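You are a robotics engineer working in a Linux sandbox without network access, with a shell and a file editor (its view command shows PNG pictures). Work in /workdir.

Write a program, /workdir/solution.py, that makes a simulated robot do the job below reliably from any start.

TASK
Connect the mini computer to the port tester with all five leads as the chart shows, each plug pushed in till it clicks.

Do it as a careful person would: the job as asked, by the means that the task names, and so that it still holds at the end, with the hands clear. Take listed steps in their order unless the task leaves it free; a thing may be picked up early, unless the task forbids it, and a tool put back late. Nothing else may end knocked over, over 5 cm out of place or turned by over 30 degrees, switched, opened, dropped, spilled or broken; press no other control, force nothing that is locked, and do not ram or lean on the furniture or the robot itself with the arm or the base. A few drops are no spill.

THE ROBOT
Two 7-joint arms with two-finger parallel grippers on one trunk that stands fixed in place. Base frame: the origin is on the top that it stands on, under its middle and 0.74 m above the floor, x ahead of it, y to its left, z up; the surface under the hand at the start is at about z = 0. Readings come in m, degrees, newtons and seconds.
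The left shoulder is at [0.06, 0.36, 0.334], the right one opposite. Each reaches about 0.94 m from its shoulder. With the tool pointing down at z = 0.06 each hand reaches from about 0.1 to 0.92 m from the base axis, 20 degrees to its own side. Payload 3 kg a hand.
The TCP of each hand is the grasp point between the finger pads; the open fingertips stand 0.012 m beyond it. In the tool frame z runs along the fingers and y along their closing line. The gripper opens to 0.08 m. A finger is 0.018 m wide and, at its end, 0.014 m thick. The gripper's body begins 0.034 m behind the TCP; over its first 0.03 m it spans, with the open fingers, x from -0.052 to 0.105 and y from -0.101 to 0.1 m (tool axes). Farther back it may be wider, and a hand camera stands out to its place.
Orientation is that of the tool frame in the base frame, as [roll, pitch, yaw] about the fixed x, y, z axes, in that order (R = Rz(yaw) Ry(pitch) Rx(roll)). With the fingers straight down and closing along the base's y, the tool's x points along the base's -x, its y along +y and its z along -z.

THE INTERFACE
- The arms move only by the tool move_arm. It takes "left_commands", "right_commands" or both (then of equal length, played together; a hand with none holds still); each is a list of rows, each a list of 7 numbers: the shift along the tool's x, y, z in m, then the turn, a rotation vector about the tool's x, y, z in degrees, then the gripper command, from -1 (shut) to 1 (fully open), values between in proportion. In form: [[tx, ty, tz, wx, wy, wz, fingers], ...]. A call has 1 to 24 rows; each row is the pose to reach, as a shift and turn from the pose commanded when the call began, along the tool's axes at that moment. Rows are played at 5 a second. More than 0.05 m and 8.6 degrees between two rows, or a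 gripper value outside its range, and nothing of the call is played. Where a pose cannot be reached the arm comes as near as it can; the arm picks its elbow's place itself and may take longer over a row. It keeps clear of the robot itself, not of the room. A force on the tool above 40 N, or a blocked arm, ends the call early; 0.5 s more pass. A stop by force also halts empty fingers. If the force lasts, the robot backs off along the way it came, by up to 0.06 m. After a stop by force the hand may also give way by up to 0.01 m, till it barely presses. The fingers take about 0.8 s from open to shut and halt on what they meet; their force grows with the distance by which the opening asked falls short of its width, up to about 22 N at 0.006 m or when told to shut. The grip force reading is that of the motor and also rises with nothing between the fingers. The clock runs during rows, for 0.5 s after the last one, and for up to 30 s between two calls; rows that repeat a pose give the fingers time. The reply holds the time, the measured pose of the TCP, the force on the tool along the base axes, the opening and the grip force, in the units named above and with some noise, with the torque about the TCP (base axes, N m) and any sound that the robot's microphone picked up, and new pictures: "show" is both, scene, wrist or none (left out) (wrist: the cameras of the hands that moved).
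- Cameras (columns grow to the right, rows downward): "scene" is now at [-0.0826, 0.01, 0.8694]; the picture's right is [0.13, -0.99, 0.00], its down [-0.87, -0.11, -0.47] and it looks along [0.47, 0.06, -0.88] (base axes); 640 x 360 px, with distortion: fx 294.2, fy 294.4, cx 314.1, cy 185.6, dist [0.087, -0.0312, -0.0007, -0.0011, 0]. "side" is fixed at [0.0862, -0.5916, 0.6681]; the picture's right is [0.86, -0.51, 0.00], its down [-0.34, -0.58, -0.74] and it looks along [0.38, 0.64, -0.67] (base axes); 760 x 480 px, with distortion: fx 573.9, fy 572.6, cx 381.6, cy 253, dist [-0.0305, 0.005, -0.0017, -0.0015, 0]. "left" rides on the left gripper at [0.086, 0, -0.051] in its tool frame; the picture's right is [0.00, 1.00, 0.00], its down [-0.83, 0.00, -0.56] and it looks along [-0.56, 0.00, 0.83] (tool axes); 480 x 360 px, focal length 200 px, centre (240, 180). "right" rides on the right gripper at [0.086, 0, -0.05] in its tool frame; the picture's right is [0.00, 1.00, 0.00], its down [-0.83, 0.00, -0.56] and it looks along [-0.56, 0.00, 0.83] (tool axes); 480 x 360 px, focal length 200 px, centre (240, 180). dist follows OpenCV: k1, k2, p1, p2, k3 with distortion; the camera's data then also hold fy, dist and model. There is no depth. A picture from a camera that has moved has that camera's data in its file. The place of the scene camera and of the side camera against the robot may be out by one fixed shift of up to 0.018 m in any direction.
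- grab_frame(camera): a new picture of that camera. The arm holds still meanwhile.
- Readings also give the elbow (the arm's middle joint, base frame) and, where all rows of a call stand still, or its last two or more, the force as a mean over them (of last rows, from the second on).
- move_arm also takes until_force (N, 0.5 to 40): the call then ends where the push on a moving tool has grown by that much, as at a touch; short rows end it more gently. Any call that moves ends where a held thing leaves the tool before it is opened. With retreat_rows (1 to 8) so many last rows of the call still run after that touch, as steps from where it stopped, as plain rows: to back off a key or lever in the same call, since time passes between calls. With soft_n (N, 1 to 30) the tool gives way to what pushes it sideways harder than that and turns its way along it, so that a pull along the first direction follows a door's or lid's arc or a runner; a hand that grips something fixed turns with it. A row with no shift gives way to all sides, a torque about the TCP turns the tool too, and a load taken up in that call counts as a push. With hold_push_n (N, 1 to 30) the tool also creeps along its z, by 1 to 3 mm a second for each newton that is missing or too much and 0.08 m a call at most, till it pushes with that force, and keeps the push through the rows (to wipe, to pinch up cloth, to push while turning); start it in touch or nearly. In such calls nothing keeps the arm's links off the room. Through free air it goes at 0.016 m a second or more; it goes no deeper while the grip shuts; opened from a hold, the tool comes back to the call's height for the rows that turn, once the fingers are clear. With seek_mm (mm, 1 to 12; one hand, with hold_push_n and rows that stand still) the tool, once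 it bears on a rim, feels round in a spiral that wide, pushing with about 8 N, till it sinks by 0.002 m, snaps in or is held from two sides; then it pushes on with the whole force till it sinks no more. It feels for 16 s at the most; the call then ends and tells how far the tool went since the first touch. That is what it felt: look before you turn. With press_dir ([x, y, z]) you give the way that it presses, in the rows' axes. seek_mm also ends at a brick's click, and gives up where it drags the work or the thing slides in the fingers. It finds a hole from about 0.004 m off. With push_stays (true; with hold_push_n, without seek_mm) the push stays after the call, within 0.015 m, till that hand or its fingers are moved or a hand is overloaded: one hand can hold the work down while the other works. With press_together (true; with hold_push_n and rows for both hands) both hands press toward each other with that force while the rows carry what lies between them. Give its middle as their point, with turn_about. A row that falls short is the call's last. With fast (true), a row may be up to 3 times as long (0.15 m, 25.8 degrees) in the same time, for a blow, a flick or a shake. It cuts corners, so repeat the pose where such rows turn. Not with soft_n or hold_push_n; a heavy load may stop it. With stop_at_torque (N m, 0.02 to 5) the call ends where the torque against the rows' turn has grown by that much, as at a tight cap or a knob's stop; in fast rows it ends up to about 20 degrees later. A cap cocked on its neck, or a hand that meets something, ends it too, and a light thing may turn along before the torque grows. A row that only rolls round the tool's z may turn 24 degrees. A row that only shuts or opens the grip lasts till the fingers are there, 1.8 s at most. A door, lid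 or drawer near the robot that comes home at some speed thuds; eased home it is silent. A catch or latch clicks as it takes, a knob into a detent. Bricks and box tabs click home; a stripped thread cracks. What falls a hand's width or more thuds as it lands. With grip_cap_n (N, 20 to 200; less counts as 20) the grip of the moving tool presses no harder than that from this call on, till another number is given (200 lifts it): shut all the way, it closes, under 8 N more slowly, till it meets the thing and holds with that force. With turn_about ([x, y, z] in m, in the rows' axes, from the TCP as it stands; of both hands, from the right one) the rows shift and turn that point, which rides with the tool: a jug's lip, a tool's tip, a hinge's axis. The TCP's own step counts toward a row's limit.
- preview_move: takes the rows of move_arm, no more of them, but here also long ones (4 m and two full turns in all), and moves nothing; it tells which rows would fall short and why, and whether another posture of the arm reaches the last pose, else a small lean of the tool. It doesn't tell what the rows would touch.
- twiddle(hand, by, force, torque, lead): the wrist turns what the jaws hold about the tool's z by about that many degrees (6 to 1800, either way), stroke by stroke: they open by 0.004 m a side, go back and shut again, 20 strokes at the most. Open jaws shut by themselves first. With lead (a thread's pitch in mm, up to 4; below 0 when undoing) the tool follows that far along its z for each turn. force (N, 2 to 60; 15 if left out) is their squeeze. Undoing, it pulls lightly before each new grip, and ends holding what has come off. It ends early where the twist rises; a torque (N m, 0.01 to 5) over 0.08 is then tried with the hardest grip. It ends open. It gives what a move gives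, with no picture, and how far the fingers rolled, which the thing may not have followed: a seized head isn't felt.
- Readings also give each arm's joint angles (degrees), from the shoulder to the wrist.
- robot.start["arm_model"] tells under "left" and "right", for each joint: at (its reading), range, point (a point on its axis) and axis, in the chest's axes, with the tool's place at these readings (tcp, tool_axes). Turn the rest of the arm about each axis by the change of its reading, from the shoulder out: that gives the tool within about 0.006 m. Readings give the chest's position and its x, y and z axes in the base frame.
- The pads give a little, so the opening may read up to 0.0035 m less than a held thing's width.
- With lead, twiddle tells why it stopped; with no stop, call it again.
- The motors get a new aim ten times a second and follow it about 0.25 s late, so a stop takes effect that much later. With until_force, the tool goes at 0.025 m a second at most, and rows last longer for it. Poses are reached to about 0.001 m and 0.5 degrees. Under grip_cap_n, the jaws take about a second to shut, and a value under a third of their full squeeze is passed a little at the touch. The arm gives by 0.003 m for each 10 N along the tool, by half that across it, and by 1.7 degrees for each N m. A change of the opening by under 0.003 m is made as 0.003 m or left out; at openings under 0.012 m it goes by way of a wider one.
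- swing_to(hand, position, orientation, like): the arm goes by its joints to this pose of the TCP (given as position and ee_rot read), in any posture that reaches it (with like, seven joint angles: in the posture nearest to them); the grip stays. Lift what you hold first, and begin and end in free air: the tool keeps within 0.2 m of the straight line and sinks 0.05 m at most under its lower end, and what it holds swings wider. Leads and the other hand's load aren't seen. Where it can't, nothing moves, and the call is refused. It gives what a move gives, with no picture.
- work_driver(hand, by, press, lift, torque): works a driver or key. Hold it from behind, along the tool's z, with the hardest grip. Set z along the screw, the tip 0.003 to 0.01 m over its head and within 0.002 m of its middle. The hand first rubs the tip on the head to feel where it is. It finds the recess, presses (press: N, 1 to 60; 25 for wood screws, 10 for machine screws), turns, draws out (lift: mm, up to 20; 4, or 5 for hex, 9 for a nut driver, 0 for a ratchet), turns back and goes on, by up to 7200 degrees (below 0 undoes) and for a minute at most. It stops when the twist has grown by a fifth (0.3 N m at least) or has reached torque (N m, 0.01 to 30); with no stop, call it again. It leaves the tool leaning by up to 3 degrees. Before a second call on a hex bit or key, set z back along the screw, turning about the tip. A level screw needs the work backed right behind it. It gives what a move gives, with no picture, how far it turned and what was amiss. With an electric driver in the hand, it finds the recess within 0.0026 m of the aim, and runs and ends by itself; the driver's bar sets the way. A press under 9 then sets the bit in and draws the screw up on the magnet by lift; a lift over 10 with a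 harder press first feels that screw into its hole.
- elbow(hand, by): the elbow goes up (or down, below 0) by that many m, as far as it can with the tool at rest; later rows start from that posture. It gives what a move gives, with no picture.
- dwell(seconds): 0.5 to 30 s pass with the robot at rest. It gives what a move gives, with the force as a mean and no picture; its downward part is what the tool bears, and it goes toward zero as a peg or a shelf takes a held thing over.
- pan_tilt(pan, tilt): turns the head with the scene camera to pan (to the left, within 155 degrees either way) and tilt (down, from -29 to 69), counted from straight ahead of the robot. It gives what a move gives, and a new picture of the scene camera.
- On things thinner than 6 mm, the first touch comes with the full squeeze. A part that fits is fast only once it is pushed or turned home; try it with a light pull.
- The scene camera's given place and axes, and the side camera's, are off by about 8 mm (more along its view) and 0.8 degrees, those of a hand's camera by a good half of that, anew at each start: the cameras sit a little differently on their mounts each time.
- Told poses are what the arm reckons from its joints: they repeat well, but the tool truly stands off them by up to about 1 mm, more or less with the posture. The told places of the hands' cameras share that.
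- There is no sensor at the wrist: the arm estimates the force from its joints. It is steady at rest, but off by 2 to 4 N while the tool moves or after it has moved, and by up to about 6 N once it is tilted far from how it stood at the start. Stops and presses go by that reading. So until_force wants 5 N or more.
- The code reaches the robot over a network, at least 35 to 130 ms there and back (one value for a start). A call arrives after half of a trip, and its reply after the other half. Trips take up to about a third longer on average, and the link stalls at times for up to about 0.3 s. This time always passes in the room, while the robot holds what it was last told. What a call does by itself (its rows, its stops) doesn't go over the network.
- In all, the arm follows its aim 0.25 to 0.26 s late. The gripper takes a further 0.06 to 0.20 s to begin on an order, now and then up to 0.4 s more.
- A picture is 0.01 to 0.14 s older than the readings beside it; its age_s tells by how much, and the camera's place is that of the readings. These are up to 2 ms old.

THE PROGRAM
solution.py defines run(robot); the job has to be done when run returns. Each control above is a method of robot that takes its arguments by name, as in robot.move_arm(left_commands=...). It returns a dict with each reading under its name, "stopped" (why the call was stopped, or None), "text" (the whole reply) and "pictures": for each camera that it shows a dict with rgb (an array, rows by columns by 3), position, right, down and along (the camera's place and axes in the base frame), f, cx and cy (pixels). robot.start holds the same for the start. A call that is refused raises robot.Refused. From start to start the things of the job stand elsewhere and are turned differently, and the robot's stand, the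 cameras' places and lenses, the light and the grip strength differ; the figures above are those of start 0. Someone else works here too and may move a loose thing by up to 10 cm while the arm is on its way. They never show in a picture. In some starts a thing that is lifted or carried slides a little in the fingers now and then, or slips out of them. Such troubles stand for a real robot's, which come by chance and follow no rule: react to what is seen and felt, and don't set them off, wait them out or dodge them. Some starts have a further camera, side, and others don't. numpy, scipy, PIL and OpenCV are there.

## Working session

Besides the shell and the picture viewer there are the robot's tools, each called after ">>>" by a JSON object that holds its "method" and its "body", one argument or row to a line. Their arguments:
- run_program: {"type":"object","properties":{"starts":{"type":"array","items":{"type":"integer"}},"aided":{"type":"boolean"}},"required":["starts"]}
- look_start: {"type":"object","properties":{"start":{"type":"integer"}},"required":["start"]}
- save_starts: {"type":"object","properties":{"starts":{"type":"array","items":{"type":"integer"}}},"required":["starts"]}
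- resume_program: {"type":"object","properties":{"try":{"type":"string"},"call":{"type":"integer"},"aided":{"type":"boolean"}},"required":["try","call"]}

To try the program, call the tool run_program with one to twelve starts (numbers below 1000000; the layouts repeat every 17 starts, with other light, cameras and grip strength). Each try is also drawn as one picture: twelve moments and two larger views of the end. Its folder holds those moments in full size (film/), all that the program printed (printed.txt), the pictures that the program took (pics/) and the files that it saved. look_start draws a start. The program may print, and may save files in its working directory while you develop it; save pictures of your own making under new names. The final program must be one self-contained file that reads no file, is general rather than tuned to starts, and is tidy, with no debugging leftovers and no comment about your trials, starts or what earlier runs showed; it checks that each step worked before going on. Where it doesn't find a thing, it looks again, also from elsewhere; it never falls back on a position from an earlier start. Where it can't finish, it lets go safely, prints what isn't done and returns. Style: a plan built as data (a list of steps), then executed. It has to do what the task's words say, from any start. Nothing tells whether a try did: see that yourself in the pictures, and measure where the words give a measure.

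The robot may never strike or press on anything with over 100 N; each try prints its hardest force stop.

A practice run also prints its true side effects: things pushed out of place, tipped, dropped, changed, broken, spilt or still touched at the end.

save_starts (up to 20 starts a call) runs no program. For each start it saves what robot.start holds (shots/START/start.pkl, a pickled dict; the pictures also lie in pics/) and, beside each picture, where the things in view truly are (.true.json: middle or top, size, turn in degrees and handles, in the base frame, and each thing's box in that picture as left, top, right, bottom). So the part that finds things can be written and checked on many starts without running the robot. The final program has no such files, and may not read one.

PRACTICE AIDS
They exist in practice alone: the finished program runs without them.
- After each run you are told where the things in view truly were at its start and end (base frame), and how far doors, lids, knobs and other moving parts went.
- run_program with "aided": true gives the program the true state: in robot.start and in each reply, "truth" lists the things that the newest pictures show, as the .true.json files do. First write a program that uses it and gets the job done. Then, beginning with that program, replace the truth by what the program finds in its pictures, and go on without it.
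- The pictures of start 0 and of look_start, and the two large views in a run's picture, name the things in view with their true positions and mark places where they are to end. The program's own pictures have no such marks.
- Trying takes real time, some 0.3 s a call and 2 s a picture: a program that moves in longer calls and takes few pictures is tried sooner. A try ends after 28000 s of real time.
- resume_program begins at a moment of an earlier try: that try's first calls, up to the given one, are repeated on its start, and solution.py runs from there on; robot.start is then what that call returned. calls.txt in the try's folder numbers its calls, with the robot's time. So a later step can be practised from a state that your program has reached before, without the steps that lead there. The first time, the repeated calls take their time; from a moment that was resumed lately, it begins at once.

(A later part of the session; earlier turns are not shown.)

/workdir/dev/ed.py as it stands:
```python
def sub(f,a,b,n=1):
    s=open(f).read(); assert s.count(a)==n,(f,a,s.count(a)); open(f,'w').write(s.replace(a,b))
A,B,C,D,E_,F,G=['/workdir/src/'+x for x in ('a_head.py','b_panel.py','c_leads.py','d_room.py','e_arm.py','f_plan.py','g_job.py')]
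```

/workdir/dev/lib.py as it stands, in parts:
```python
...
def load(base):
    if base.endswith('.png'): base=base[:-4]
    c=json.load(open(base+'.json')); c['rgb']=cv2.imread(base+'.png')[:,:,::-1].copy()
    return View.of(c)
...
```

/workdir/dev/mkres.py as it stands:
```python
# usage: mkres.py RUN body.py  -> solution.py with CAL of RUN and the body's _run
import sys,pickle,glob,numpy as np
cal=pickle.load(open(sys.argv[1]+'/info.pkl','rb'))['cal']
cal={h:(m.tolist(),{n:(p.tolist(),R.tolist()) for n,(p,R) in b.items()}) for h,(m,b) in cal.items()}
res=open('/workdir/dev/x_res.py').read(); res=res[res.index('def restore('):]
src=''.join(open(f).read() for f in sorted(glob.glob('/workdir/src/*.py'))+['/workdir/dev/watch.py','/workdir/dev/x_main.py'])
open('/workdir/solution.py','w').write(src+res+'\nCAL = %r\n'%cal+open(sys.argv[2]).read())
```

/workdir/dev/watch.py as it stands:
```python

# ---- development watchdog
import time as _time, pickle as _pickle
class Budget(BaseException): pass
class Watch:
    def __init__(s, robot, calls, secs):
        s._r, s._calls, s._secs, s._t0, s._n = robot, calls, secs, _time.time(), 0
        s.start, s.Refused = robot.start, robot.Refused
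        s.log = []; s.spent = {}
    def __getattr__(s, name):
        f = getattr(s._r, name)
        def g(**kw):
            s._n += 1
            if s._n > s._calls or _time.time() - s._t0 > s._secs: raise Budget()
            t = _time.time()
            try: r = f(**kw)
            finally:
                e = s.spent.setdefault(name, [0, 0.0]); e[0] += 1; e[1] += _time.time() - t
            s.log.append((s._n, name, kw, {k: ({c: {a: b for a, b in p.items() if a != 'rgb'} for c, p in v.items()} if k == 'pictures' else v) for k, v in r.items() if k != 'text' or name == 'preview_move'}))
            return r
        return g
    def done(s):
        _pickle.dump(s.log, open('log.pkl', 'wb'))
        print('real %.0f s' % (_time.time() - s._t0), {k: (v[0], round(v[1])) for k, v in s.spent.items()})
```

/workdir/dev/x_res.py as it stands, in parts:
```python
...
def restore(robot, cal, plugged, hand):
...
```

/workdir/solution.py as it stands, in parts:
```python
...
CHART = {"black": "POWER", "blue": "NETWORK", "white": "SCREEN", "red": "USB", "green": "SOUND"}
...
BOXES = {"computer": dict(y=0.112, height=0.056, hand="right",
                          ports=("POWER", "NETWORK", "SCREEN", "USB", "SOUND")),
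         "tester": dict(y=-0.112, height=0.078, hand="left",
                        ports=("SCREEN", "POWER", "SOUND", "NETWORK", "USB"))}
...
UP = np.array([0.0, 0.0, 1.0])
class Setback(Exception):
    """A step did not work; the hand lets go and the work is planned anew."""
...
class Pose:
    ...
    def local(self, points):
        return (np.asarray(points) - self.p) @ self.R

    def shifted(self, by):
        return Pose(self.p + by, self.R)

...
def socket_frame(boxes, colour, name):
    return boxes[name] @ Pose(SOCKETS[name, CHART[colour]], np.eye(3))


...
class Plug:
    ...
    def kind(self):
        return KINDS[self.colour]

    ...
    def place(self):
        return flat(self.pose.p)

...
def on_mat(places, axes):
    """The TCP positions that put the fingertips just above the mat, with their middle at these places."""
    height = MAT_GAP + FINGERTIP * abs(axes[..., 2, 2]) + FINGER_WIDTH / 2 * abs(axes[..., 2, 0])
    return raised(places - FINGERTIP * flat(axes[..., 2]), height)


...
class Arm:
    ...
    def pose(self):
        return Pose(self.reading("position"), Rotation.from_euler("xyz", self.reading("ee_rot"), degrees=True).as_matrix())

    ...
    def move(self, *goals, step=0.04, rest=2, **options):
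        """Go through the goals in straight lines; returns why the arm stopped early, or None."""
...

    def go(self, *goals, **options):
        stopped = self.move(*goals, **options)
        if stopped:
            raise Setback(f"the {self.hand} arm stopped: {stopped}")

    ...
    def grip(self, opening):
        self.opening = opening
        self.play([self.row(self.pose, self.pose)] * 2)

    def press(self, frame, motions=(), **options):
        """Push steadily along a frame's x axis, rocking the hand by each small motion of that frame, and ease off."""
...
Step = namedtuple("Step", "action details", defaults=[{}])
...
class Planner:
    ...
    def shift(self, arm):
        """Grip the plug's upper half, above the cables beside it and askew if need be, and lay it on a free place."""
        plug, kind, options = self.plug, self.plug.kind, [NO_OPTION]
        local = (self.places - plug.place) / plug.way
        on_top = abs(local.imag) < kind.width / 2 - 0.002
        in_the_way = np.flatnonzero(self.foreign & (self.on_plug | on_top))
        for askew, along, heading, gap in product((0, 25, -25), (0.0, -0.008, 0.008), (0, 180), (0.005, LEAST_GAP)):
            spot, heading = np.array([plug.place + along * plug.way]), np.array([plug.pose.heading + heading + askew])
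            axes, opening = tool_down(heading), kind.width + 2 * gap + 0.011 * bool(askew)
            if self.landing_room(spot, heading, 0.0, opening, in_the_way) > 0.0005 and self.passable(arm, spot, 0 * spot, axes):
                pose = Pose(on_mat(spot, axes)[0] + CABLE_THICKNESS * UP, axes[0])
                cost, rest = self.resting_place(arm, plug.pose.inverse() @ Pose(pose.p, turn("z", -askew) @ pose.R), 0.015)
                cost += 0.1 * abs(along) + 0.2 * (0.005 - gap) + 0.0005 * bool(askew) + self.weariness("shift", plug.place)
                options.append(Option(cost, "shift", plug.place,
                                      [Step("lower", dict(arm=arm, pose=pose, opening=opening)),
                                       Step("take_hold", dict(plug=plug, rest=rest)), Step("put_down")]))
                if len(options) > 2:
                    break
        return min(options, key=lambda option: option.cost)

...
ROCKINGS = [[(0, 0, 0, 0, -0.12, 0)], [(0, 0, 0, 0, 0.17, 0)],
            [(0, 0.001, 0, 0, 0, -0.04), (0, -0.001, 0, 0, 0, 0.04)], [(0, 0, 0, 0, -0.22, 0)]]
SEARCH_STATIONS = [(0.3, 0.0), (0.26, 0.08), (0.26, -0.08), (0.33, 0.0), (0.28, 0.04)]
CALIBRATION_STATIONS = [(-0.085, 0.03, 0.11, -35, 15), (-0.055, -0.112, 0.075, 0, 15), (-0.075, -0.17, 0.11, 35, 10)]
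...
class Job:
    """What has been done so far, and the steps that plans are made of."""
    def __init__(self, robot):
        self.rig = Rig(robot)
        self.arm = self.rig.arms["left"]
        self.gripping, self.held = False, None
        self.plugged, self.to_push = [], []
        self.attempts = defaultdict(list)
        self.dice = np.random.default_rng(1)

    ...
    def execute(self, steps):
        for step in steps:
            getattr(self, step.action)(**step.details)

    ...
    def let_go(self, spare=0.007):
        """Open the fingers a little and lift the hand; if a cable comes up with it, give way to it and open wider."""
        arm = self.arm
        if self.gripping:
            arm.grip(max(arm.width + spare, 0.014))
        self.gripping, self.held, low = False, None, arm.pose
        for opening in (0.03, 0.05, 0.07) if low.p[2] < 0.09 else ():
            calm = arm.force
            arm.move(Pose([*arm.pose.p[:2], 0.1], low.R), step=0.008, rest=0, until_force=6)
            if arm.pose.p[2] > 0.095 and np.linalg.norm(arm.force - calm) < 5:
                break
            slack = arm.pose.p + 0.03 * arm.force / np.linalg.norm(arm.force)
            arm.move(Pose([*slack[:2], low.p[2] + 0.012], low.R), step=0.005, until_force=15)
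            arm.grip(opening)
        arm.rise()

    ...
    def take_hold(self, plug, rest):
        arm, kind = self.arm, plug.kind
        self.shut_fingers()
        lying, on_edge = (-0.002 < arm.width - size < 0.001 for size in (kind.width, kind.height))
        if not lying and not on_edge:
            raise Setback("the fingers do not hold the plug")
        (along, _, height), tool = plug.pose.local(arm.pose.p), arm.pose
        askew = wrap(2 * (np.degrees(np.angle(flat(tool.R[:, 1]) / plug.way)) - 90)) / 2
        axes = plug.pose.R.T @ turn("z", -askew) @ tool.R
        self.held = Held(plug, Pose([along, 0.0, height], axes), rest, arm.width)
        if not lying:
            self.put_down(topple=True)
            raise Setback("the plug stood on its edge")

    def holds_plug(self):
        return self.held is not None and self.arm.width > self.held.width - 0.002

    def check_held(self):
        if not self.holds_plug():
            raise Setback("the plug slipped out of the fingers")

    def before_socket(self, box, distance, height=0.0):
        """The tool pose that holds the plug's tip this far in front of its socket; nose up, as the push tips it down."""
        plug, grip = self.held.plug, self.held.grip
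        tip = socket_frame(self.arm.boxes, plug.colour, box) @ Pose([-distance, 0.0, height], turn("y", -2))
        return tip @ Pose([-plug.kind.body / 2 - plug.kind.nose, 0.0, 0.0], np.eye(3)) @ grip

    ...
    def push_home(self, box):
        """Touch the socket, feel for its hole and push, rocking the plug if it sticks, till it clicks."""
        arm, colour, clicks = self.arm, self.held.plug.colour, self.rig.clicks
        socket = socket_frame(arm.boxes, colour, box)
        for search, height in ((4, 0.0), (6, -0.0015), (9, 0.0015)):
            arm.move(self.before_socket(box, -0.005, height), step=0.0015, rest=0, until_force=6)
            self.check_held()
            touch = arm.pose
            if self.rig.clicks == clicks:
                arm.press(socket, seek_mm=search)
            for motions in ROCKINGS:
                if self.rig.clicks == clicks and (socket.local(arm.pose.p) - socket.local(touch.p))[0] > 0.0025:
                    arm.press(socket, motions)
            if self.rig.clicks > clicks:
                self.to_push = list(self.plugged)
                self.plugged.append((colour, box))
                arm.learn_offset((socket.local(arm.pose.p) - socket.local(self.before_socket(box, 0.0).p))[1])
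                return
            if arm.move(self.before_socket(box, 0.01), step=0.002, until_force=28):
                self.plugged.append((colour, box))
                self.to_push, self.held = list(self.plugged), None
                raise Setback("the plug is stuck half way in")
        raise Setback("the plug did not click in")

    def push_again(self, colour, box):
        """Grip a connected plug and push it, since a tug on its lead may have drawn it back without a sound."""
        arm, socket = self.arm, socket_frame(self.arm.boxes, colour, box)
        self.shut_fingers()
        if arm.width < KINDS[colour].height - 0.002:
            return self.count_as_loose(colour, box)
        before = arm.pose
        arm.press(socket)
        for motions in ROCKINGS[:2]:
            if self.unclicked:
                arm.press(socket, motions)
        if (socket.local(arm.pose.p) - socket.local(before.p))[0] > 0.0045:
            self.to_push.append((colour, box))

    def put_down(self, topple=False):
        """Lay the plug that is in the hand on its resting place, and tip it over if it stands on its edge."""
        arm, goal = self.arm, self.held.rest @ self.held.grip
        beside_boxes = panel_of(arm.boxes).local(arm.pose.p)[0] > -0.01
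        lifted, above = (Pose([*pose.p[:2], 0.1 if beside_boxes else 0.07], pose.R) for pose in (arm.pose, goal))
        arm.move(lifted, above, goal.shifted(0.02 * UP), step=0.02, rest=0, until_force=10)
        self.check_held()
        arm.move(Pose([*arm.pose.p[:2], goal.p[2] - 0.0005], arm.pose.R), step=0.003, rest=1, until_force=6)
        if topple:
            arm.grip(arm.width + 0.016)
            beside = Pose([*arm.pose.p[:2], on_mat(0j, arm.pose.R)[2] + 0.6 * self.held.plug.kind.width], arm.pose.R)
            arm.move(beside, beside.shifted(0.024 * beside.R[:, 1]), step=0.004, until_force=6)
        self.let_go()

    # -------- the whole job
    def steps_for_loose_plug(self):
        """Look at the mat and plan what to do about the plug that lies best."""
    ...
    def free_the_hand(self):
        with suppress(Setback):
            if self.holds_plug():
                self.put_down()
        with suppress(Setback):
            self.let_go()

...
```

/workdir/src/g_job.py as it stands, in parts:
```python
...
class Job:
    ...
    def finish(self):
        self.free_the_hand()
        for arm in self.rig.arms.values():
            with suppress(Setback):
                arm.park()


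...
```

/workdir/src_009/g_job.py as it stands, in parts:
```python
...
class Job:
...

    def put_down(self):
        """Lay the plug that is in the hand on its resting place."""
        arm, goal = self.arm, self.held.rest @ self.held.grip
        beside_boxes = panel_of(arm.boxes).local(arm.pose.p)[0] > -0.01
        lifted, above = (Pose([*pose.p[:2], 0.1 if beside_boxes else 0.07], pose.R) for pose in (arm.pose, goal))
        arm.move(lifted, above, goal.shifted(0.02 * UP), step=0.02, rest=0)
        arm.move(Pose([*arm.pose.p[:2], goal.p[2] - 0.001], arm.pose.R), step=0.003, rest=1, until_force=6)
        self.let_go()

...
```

```bash
cd /workdir; cat > dev/t20.py <<'E'
import glob,pickle,numpy as np
out=[]
for d in sorted(glob.glob('runs/01[56]_start*')):
    L=pickle.load(open(d+'/log.pkl','rb')); I=pickle.load(open(d+'/info.pkl','rb'))
    R=I['rounds']
    for n,name,kw,r in L:
        if name=='move_arm' and ('snap' in (r.get('heard') or '') ):
            h='left' if 'left_commands' in kw else 'right'
            b=I['cal'][h][1]['tester' if h=='left' else 'computer']
            x=((np.array(r[h+'_position'])-b[0])@b[1])[0]
            rd=[q for q in R if q['n']<n][-1]
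            npress=sum(1 for m,nm,k,_ in L if rd['n']<m<=n and k.get('hold_push_n')==28)
            out.append((rd['plug'][0],x*1000,npress,d,n))
for c in ('black','blue','white','red','green'):
    v=sorted(round(o[1],1) for o in out if o[0]==c); print(c,v); print('   presses',np.bincount([o[2] for o in out if o[0]==c]))
E
python dev/t20.py
```

```text
black [np.float64(-22.1), np.float64(-21.1), np.float64(-20.8), np.float64(-20.5), np.float64(-20.3), np.float64(-20.2), np.float64(-20.2), np.float64(-19.9), np.float64(-19.6), np.float64(-19.5), np.float64(-19.4), np.float64(-19.0), np.float64(-18.8), np.float64(-18.7), np.float64(-18.7), np.float64(-18.5), np.float64(-18.4), np.float64(-18.3), np.float64(-18.3), np.float64(-18.0), np.float64(-17.8), np.float64(-17.7), np.float64(-17.5), np.float64(-17.5), np.float64(-17.5), np.float64(-17.5), np.float64(-17.4), np.float64(-17.4), np.float64(-17.3), np.float64(-17.2), np.float64(-17.1), np.float64(-17.0), np.float64(-17.0), np.float64(-16.9), np.float64(-16.9), np.float64(-16.8), np.float64(-16.2), np.float64(-15.4), np.float64(-14.8), np.float64(-12.2)]
   presses [ 0 38  1  0  1]
blue [np.float64(-21.4), np.float64(-20.6), np.float64(-20.6), np.float64(-20.3), np.float64(-20.1), np.float64(-19.5), np.float64(-19.5), np.float64(-19.2), np.float64(-19.1), np.float64(-19.1), np.float64(-19.0), np.float64(-19.0), np.float64(-18.9), np.float64(-18.8), np.float64(-18.7), np.float64(-18.7), np.float64(-18.6), np.float64(-18.6), np.float64(-18.1), np.float64(-18.1), np.float64(-18.0), np.float64(-18.0), np.float64(-18.0), np.float64(-18.0), np.float64(-17.9), np.float64(-17.9), np.float64(-17.9), np.float64(-17.8), np.float64(-17.7), np.float64(-17.7), np.float64(-17.3), np.float64(-17.1), np.float64(-16.9), np.float64(-16.7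), np.float64(-16.5), np.float64(-16.4), np.float64(-16.2), np.float64(-16.2), np.float64(-15.7)]
   presses [ 0 38  1]
white [np.float64(-21.3), np.float64(-21.3), np.float64(-20.4), np.float64(-20.3), np.float64(-20.0), np.float64(-19.9), np.float64(-19.9), np.float64(-19.4), np.float64(-19.3), np.float64(-19.1), np.float64(-19.1), np.float64(-18.9), np.float64(-18.8), np.float64(-18.8), np.float64(-18.4), np.float64(-18.3), np.float64(-18.2), np.float64(-18.2), np.float64(-18.2), np.float64(-18.2), np.float64(-17.9), np.float64(-17.9), np.float64(-17.8), np.float64(-17.7), np.float64(-17.7), np.float64(-17.6), np.float64(-17.4), np.float64(-17.2), np.float64(-17.1), np.float64(-16.9), np.float64(-16.9), np.float64(-16.6), np.float64(-16.5), np.float64(-16.5), np.float64(-16.5), np.float64(-16.2), np.float64(-15.6), np.float64(-15.3), np.float64(-15.2), np.float64(-13.3)]
   presses [ 0 39  1]
red [np.float64(-21.6), np.float64(-20.7), np.float64(-20.5), np.float64(-20.4), np.float64(-19.9), np.float64(-19.7), np.float64(-19.3), np.float64(-19.2), np.float64(-18.9), np.float64(-18.8), np.float64(-18.6), np.float64(-18.4), np.float64(-18.4), np.float64(-18.4), np.float64(-18.0), np.float64(-17.9), np.float64(-17.7), np.float64(-17.7), np.float64(-17.6), np.float64(-17.5), np.float64(-17.5), np.float64(-17.4), np.float64(-17.4), np.float64(-17.3), np.float64(-17.3), np.float64(-17.1), np.float64(-17.1), np.float64(-16.9), np.float64(-16.9), np.float64(-16.9), np.float64(-16.8), np.float64(-16.5), np.float64(-16.4), np.float64(-16.3), np.float64(-16.2), np.float64(-16.0), np.float64(-15.7), np.float64(-15.0), np.float64(-15.0), np.float64(-14.1), np.float64(-13.9)]
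   presses [ 0 39  1  1]
green [np.float64(-20.9), np.float64(-20.6), np.float64(-20.3), np.float64(-19.7), np.float64(-19.6), np.float64(-19.4), np.float64(-19.3), np.float64(-19.3), np.float64(-19.1), np.float64(-19.0), np.float64(-18.9), np.float64(-18.8), np.float64(-18.7), np.float64(-18.7), np.float64(-18.6), np.float64(-18.6), np.float64(-18.6), np.float64(-18.6), np.float64(-18.5), np.float64(-18.5), np.float64(-18.5), np.float64(-18.5), np.float64(-18.4), np.float64(-18.2), np.float64(-18.2), np.float64(-18.1), np.float64(-18.0), np.float64(-17.8), np.float64(-17.7), np.float64(-17.7), np.float64(-17.5), np.float64(-17.3), np.float64(-17.3), np.float64(-16.9), np.float64(-16.8), np.float64(-16.7), np.float64(-16.6), np.float64(-16.6), np.float64(-15.7), np.float64(-15.7)]
   presses [ 0 36  4]
```

```bash
cd /workdir; cp -r src src_016; python - <<'E'
exec(open('dev/ed.py').read())
sub(G,'''        if not lying:
            self.put_down(topple=True)
            raise Setback("the plug stood on its edge")
''','''        if not lying:
            self.put_down()
            self.topple()
            raise Setback("the plug stood on its edge")
''')
sub(G,'''    def put_down(self, topple=False):
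        """Lay the plug that is in the hand on its resting place, and tip it over if it stands on its edge."""
''','''    def put_down(self):
        """Lay the plug that is in the hand on its resting place."""
''')
sub(G,'''        if topple:
            arm.grip(arm.width + 0.016)
            beside = Pose([*arm.pose.p[:2], on_mat(0j, arm.pose.R)[2] + 0.6 * self.held.plug.kind.width], arm.pose.R)
            arm.move(beside, beside.shifted(0.024 * beside.R[:, 1]), step=0.004, until_force=6)
        self.let_go()
''','''
    def topple(self):
        """Tip over the plug between the fingers, each time to the other side; the finger rises so as not to slide it."""
        arm, self.held, self.toppling_side = self.arm, None, -self.toppling_side
        arm.grip(arm.width + 0.02)
        low = Pose([*arm.pose.p[:2], on_mat(0j, arm.pose.R)[2] + 0.006], arm.pose.R)
        course = [low.shifted(aside * self.toppling_side * low.R[:, 1] + up * UP) for aside, up in TOPPLING]
        arm.move(*course, step=0.002, until_force=6)
''')
sub(G,'''            if self.holds_plug():
                self.put_down()
''','''            if self.holds_plug():
                self.put_down()
''')
sub(G,'''        self.attempts = defaultdict(list)
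''','''        self.attempts, self.toppling_side = defaultdict(list), 1
''')
sub(G,'''SEARCH_STATIONS =''','''TOPPLING = [(0.008, 0.0), (0.018, 0.007), (0.03, 0.007)]
FINGER_ROOM = 0.0135
SEARCH_STATIONS =''')
sub(F,'''Step("take_hold", dict(plug=plug, rest=rest)), Step("put_down")]))''','''Step("take_hold", dict(plug=plug, rest=rest)), Step("put_down"), Step("let_go")]))''')
sub(G,'''        socket = socket_frame(arm.boxes, colour, box)
        for search, height in ((4, 0.0), (6, -0.0015), (9, 0.0015)):
            arm.move(self.before_socket(box, -0.005, height), step=0.0015, rest=0, until_force=6)
            self.check_held()
            touch = arm.pose
            if self.rig.clicks == clicks:
                arm.press(socket, seek_mm=search)
            for motions in ROCKINGS:
                if self.rig.clicks == clicks and (socket.local(arm.pose.p) - socket.local(touch.p))[0] > 0.0025:
                    arm.press(socket, motions)
''','''        socket = socket_frame(arm.boxes, colour, box)
        for search, height in ((4, 0.0), (6, -0.0015), (9, 0.0015)):
            arm.move(self.before_socket(box, -0.005, height), step=0.0015, rest=0, until_force=6)
            self.check_held()
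            at_touch = arm.distance_to(socket)
            if self.rig.clicks == clicks:
                arm.press(socket, seek_mm=search)
            for motions in ROCKINGS:
                if self.rig.clicks == clicks and FINGER_ROOM < arm.distance_to(socket) < at_touch - 0.0025:
                    arm.press(socket, motions)
''')
sub(G,'''            if arm.move(self.before_socket(box, 0.01), step=0.002, until_force=28):
                self.plugged.append((colour, box))
                self.to_push, self.held = list(self.plugged), None
                raise Setback("the plug is stuck half way in")
''','''            slid = arm.distance_to(socket) < FINGER_ROOM
            if arm.move(self.before_socket(box, 0.01), step=0.002, until_force=28):
                self.plugged.append((colour, box))
                self.to_push, self.held = list(self.plugged), None
                raise Setback("the plug is stuck half way in")
            if slid:
                raise Setback("the plug has slid back in the fingers")
''')
sub(G,'''        before = arm.pose
        arm.press(socket)
''','''        before = arm.distance_to(socket)
        arm.press(socket)
''')
sub(G,'''        if (socket.local(arm.pose.p) - socket.local(before.p))[0] > 0.0045:''','''        if arm.distance_to(socket) < before - 0.0045:''')
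sub(E_,'''    def go(self, *goals, **options):''','''    def distance_to(self, frame):
        """How far the tool is in front of a frame, along that frame's x axis."""
        return -frame.local(self.pose.p)[0]

    def go(self, *goals, **options):''')
E
cat > dev/b2.py <<'E'
def _run(robot):
    job = restore(robot, CAL, [(c, b) for c in CHART if c != 'red' for b in BOXES], 'right')
    _top = Job.topple
    def show(tag):
        r = robot.grab_frame(camera='scene')
        print(tag, _W._n, [(t['name'], np.round(t.get('centre', [0]), 4).tolist(), t.get('yaw'), t.get('tilt')) for t in r.get('truth', []) if 'red' in t['name']])
    def top(self):
        show('before'); _top(self); show('after'); self.let_go(); show('free')
    Job.topple = top
    job.inspect = lambda: None
    for _ in range(5):
        try:
            st = job.steps_for_loose_plug()
            job.execute(st[:2])
            if st[1].action == 'take_hold':
                print('lying'); job.free_the_hand(); break
            job.execute(st[2:])
        except Setback as e:
            print(e); job.free_the_hand()
E
python dev/mkres.py runs/016_start102 dev/b2.py; python -m py_compile solution.py; grep -n "" runs/016_start102/calls.txt | sed -n 492,498p | cut -c1-150
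```

```text
492:492 1010.7 s grab_frame
493:493 1013.3 s move_arm
494:494 1013.5 s grab_frame
495:495 1015.9 s move_arm
496:496 1016.9 s elbow
497:497 1017.0 s grab_frame
498:498 1017.9 s elbow
```

>>> {"method": "resume_program", "body": {
  "try": "016_start102",
  "call": 494,
  "aided": true
}}

```text
start 102: the program ran to its end; ended at 1114 s after 52 calls; force stops 0; side effects: none; picture: runs/017_start102/film.png
truly, at the start (base frame, m): black lead middle [0.362, 0.062, 0.004]; black plug middle [0.394, 0.296, 0.007], turned 14.0 degrees; black plug middle [0.334, -0.181, 0.006], turned -177.0 degrees; blue lead middle [0.265, 0.176, 0.003]; blue plug middle [0.322, 0.432, 0.007], turned -13.0 degrees; blue plug middle [0.207, -0.078, 0.007], turned 169.0 degrees; white lead middle [0.347, 0.109, 0.004]; white plug middle [0.337, 0.365, 0.006], turned 6.0 degrees; white plug middle [0.407, -0.141, 0.007], turned -160.0 degrees; red lead middle [0.369, -0.009, 0.005]; red plug middle [0.401, 0.218, 0.009], turned -57.0 degrees; red plug middle [0.382, -0.259, 0.005], turned 176.0 degrees; green lead middle [0.255, -0.02, 0.002]; green plug middle [0.204, 0.236, 0.005], turned 10.0 degrees; green plug middle [0.303, -0.277, 0.005], turned -169.0 degrees; wiring chart middle [0.663, -0.004, 0.158], turned -90.0 degrees
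truly, at the end (base frame, m): black lead middle [0.308, 0.097, 0.01]; black plug middle [0.427, 0.234, 0.03], turned -90.0 degrees; black plug middle [0.426, -0.026, 0.03], turned -90.0 degrees; blue lead middle [0.308, 0.053, 0.015]; blue plug middle [0.43, 0.198, 0.03], turned -90.0 degrees; blue plug middle [0.43, -0.097, 0.03], turned -91.0 degrees; white lead middle [0.288, 0.075, 0.011]; white plug middle [0.426, 0.162, 0.03], turned -90.0 degrees; white plug middle [0.426, 0.01, 0.03], turned -90.0 degrees; red lead middle [0.328, -0.002, 0.003]; red plug middle [0.319, 0.25, 0.005], turned -6.0 degrees; red plug middle [0.351, -0.252, 0.005], turned -175.0 degrees; green lead middle [0.291, 0.016, 0.015]; green plug middle [0.43, 0.09, 0.03], turned -90.0 degrees; green plug middle [0.429, -0.062, 0.03], turned -90.0 degrees; port tester middle [0.492, -0.062, 0.039], turned -90.0 degrees
#0 c19 red>c [322. 260.] h76 s0.81 connect 0.000 
before 27 [('red lead', [0.317, 0.022, 0.007], None, None), ('red plug', [0.314, 0.275, 0.008], 26.0, 90), ('red plug', [0.359, -0.226, 0.008], -100.0, 90)]
after 30 [('red lead', [0.322, 0.023, 0.004], None, None), ('red plug', [0.333, 0.272, 0.005], -18.0, 88), ('red plug', [0.369, -0.224, 0.005], -163.0, 90)]
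free 34 [('red lead', [0.322, 0.023, 0.004], None, None), ('red plug', [0.333, 0.272, 0.005], -18.0, 88), ('red plug', [0.369, -0.224, 0.005], -163.0, 90)]
the plug stood on its edge
#1 c42 red>t [ 367. -220.] h-71 s1.27 shift 0.003 
lying
real 166 s {'move_arm': (33, 134), 'elbow': (3, 3), 'grab_frame': (14, 14), 'swing_to': (2, 6)}
```

```bash
cd /workdir; sed -i 's/    _top = Job.topple/    _top = Job.topple; job.toppling_side = -1/' dev/b2.py; python dev/mkres.py runs/016_start102 dev/b2.py
```

```text
(no output)
```

>>> {"method": "resume_program", "body": {
  "try": "016_start102",
  "call": 494,
  "aided": true
}}

```text
start 102: the program ran to its end; ended at 1109 s after 50 calls; force stops 0; side effects: none; picture: runs/018_start102/film.png
truly, at the start (base frame, m): black lead middle [0.362, 0.062, 0.004]; black plug middle [0.394, 0.296, 0.007], turned 14.0 degrees; black plug middle [0.334, -0.181, 0.006], turned -177.0 degrees; blue lead middle [0.265, 0.176, 0.003]; blue plug middle [0.322, 0.432, 0.007], turned -13.0 degrees; blue plug middle [0.207, -0.078, 0.007], turned 169.0 degrees; white lead middle [0.347, 0.109, 0.004]; white plug middle [0.337, 0.365, 0.006], turned 6.0 degrees; white plug middle [0.407, -0.141, 0.007], turned -160.0 degrees; red lead middle [0.369, -0.009, 0.005]; red plug middle [0.401, 0.218, 0.009], turned -57.0 degrees; red plug middle [0.382, -0.259, 0.005], turned 176.0 degrees; green lead middle [0.255, -0.02, 0.002]; green plug middle [0.204, 0.236, 0.005], turned 10.0 degrees; green plug middle [0.303, -0.277, 0.005], turned -169.0 degrees; wiring chart middle [0.663, -0.004, 0.158], turned -90.0 degrees
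truly, at the end (base frame, m): black lead middle [0.308, 0.097, 0.011]; black plug middle [0.427, 0.234, 0.03], turned -90.0 degrees; black plug middle [0.426, -0.026, 0.03], turned -90.0 degrees; blue lead middle [0.308, 0.053, 0.015]; blue plug middle [0.43, 0.198, 0.03], turned -90.0 degrees; blue plug middle [0.43, -0.097, 0.03], turned -91.0 degrees; white lead middle [0.288, 0.075, 0.011]; white plug middle [0.426, 0.162, 0.03], turned -90.0 degrees; white plug middle [0.426, 0.01, 0.03], turned -90.0 degrees; red lead middle [0.311, 0.022, 0.004]; red plug middle [0.292, 0.272, 0.005], turned -179.0 degrees; red plug middle [0.349, -0.226, 0.005], turned 15.0 degrees; green lead middle [0.291, 0.016, 0.015]; green plug middle [0.43, 0.09, 0.03], turned -90.0 degrees; green plug middle [0.429, -0.062, 0.03], turned -90.0 degrees; mini computer middle [0.492, 0.162, 0.028], turned -90.0 degrees
#0 c19 red>c [322. 261.] h77 s0.81 connect 0.000 
before 27 [('red lead', [0.317, 0.022, 0.007], None, None), ('red plug', [0.313, 0.274, 0.008], -174.0, 90), ('red plug', [0.359, -0.226, 0.008], -76.0, 90)]
after 30 [('red lead', [0.309, 0.022, 0.004], None, None), ('red plug', [0.292, 0.274, 0.005], -176.0, 90), ('red plug', [0.35, -0.227, 0.005], 13.0, 90)]
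free 34 [('red lead', [0.309, 0.022, 0.004], None, None), ('red plug', [0.292, 0.274, 0.005], -176.0, 90), ('red plug', [0.35, -0.227, 0.005], 13.0, 90)]
the plug stood on its edge
#1 c40 red>c [292. 269.] h94 s1.28 connect 0.002 
lying
real 122 s {'move_arm': (33, 101), 'elbow': (3, 2), 'grab_frame': (14, 10)}
```

```bash
cd /workdir; cat > dev/t21.py <<'E'
import glob,pickle,numpy as np,collections
for d in sorted(glob.glob('runs/0*_start*')):
    try: L=pickle.load(open(d+'/log.pkl','rb'))
    except Exception: continue
    seen={}
    for n,name,kw,r in L:
        for t in r.get('truth') or []:
            if t['name'].endswith('plug') and 'centre' in t and abs(t['centre'][2]-0.03)<0.002 and t['centre'][0]>0.37 and t.get('yaw') is not None and abs(t['yaw']+90)>20:
                seen.setdefault((t['name'],round(t['centre'][1],2)),[]).append((n,t['yaw'],round(t['centre'][0],3)))
    for k,v in seen.items(): print(d,k,len(v),v[-1])
E
python dev/t21.py
```

```text
Traceback (most recent call last):
  File "/workdir/dev/t21.py", line 7, in <module>
    for t in r.get('truth') or []:
             ^^^^^
AttributeError: 'str' object has no attribute 'get'
```

```bash
cd /workdir; sed -i "s/        for t in r.get('truth') or \[\]:/        for t in (r.get('truth') or []) if isinstance(r,dict) else []:/" dev/t21.py; python dev/t21.py
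```

```text
runs/009_start53 ('green plug', -0.16) 188 (441, 67.0, 0.43)
runs/009_start53 ('green plug', -0.01) 97 (441, 40.0, 0.43)
runs/009_start59 ('white plug', 0.16) 348 (750, 90.0, 0.426)
runs/015_start99 ('white plug', 0.16) 366 (900, 90.0, 0.376)
runs/016_start102 ('red plug', -0.25) 1 (762, 49.0, 0.379)
runs/016_start104 ('green plug', -0.16) 214 (579, 63.0, 0.43)
runs/016_start104 ('green plug', -0.01) 161 (579, 100.0, 0.43)
```

```bash
cd /workdir; cat > dev/b3.py <<'E'
def _run(robot):
    job = restore(robot, CAL, [(c, b) for c in CHART if c != 'red' for b in BOXES], 'right')
    job.toppling_side = -1
    for _ in range(7):
        if job.complete: break
        try: job.execute(job.steps_for_loose_plug())
        except Setback as e:
            print(e); job.free_the_hand()
    print(job.plugged, job.rig.clicks)
    job.finish()
    robot.grab_frame(camera='scene')
E
python dev/mkres.py runs/016_start102 dev/b3.py
```

```text
(no output)
```

>>> {"method": "resume_program", "body": {
  "try": "016_start102",
  "call": 494,
  "aided": true
}}

```text
start 102: the program ran to its end; ended at 1211 s after 92 calls; force stops 0; side effects: none; picture: runs/019_start102/film.png
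truly, at the start (base frame, m): black lead middle [0.362, 0.062, 0.004]; black plug middle [0.394, 0.296, 0.007], turned 14.0 degrees; black plug middle [0.334, -0.181, 0.006], turned -177.0 degrees; blue lead middle [0.265, 0.176, 0.003]; blue plug middle [0.322, 0.432, 0.007], turned -13.0 degrees; blue plug middle [0.207, -0.078, 0.007], turned 169.0 degrees; white lead middle [0.347, 0.109, 0.004]; white plug middle [0.337, 0.365, 0.006], turned 6.0 degrees; white plug middle [0.407, -0.141, 0.007], turned -160.0 degrees; red lead middle [0.369, -0.009, 0.005]; red plug middle [0.401, 0.218, 0.009], turned -57.0 degrees; red plug middle [0.382, -0.259, 0.005], turned 176.0 degrees; green lead middle [0.255, -0.02, 0.002]; green plug middle [0.204, 0.236, 0.005], turned 10.0 degrees; green plug middle [0.303, -0.277, 0.005], turned -169.0 degrees; wiring chart middle [0.663, -0.004, 0.158], turned -90.0 degrees
truly, at the end (base frame, m): black lead middle [0.308, 0.097, 0.011]; black plug middle [0.427, 0.234, 0.03], turned -90.0 degrees; black plug middle [0.426, -0.026, 0.03], turned -90.0 degrees; blue lead middle [0.31, 0.042, 0.015]; blue plug middle [0.43, 0.198, 0.03], turned -90.0 degrees; blue plug middle [0.43, -0.098, 0.03], turned -90.0 degrees; white lead middle [0.29, 0.066, 0.012]; white plug middle [0.426, 0.162, 0.03], turned -90.0 degrees; white plug middle [0.426, 0.01, 0.03], turned -89.0 degrees; red lead middle [0.32, 0.007, 0.014]; red plug middle [0.427, 0.126, 0.03], turned 90.0 degrees; red plug middle [0.427, -0.134, 0.03], turned 90.0 degrees; green lead middle [0.291, 0.011, 0.015]; green plug middle [0.43, 0.09, 0.03], turned -90.0 degrees; green plug middle [0.43, -0.062, 0.03], turned -90.0 degrees
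#0 c19 red>c [321. 255.] h77 s0.81 connect 0.000 
the plug stood on its edge
#1 c37 red>c [293. 269.] h93 s1.28 connect 0.002 
#2 c59 red>t [ 346. -217.] h-81 s1.28 shift 0.002 
#3 c77 red>t [ 325. -231.] h-90 s1.28 connect 0.000 
[('black', 'computer'), ('black', 'tester'), ('blue', 'computer'), ('blue', 'tester'), ('white', 'computer'), ('white', 'tester'), ('green', 'computer'), ('green', 'tester'), ('red', 'computer'), ('red', 'tester')] 10
real 320 s {'move_arm': (64, 281), 'elbow': (7, 6), 'grab_frame': (18, 13), 'swing_to': (3, 9)}
```

```bash
cd /workdir; python - <<'E'
exec(open('dev/ed.py').read())
sub(G,"arm.force / np.linalg.norm(arm.force)\n","arm.force / max(np.linalg.norm(arm.force), 1.0)\n")
E
cat src/*.py > solution.py; python -m py_compile solution.py; python -m pyflakes solution.py 2>&1 | head; cat dev/dry.py | head -40; grep -n "truth\|open(\|pickle\|import" solution.py
```

```text
python3.13: No module named pyflakes
import sys
__name__='x'
exec(open('/workdir/dev/t12.py').read().split("if sys.argv[0]")[0])
class Fake:
    class Refused(Exception): pass
    def __init__(s):
        s.start=pickle.load(open('/workdir/shots/5/start.pkl','rb')); s.r=dict(s.start); s.n=0
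    def get(s,h): return Pose(s.r[h+'_position'],Rotation.from_euler('xyz',s.r[h+'_ee_rot'],degrees=True).as_matrix())
    def put(s,h,p): s.r[h+'_position']=p.p.tolist(); s.r[h+'_ee_rot']=Rotation.from_matrix(p.R).as_euler('xyz',degrees=True).tolist()
    def move_arm(s,**k):
        h='left' if 'left_commands' in k else 'right'; rows=np.array(k[h+'_commands']); assert 1<=len(rows)<=24
        d=np.diff(np.vstack([np.zeros(7),rows]),axis=0); assert np.linalg.norm(d[:,:3],axis=1).max()<0.05
        p=s.get(h).nudged(np.r_[rows[-1,:3],np.radians(rows[-1,3:6])]); st=None
        low=on_mat(0j,p.R)[2]
        if p.p[2]<low: p.p[2]=low; st='touch'
        s.put(h,p); s.r[h+'_gripper_width']=max((rows[-1,6]+1)*0.04,s.w); s.n+=1
        return dict(s.r,stopped=st,heard='snap' if 'seek_mm' in k and s.n%3==0 else '')
    def elbow(s,**k): return dict(s.r,stopped=None)
    def swing_to(s,hand,position,orientation,like): s.r[hand+'_position']=position; s.r[hand+'_ee_rot']=orientation; return dict(s.r,stopped=None)
for i,r,vs,boxes,plugged,truth in scenes('/workdir/runs/008_start5',[0,1,7,12,18,21]):
    f=Fake(); job=Job(f)
    for a in job.rig.arms.values(): a.boxes=boxes
    job.plugged=list(plugged); sc=Scene(vs,boxes,plugged)
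    plug=[p for p in sc.plugs if p.colour==r['plug'][0] and abs(p.place-flat(r['plug'][1]))<0.03][0]; f.w=plug.kind.width-0.001
    arm=job.rig.arms[BOXES[r['box']]['hand']]; pl=Planner(job,sc,plug,r['box']); print(pl.urgency(),pl.plan().way,Planner(job,sc,hidden_plug(sc,plugged,job.dice),r['box']).plan().way)
    for o in (pl.connection(),pl.shift(arm),pl.sweep(arm),pl.tow(arm)):
        try: job.execute(o.steps); print(i,o.way,'ok',f.n)
        except Setback as e: print(i,o.way,e); job.free_the_hand()
    job.plugged.append(('red','tester')); job.to_push=list(job.plugged); job.execute(job.steps_for_connected_plug()); job.finish()
7:from collections import defaultdict, namedtuple
8:from contextlib import suppress
9:from dataclasses import dataclass
10:from itertools import product
12:import cv2
13:import numpy as np
14:from scipy.optimize import least_squares
15:from scipy.spatial.transform import Rotation
```

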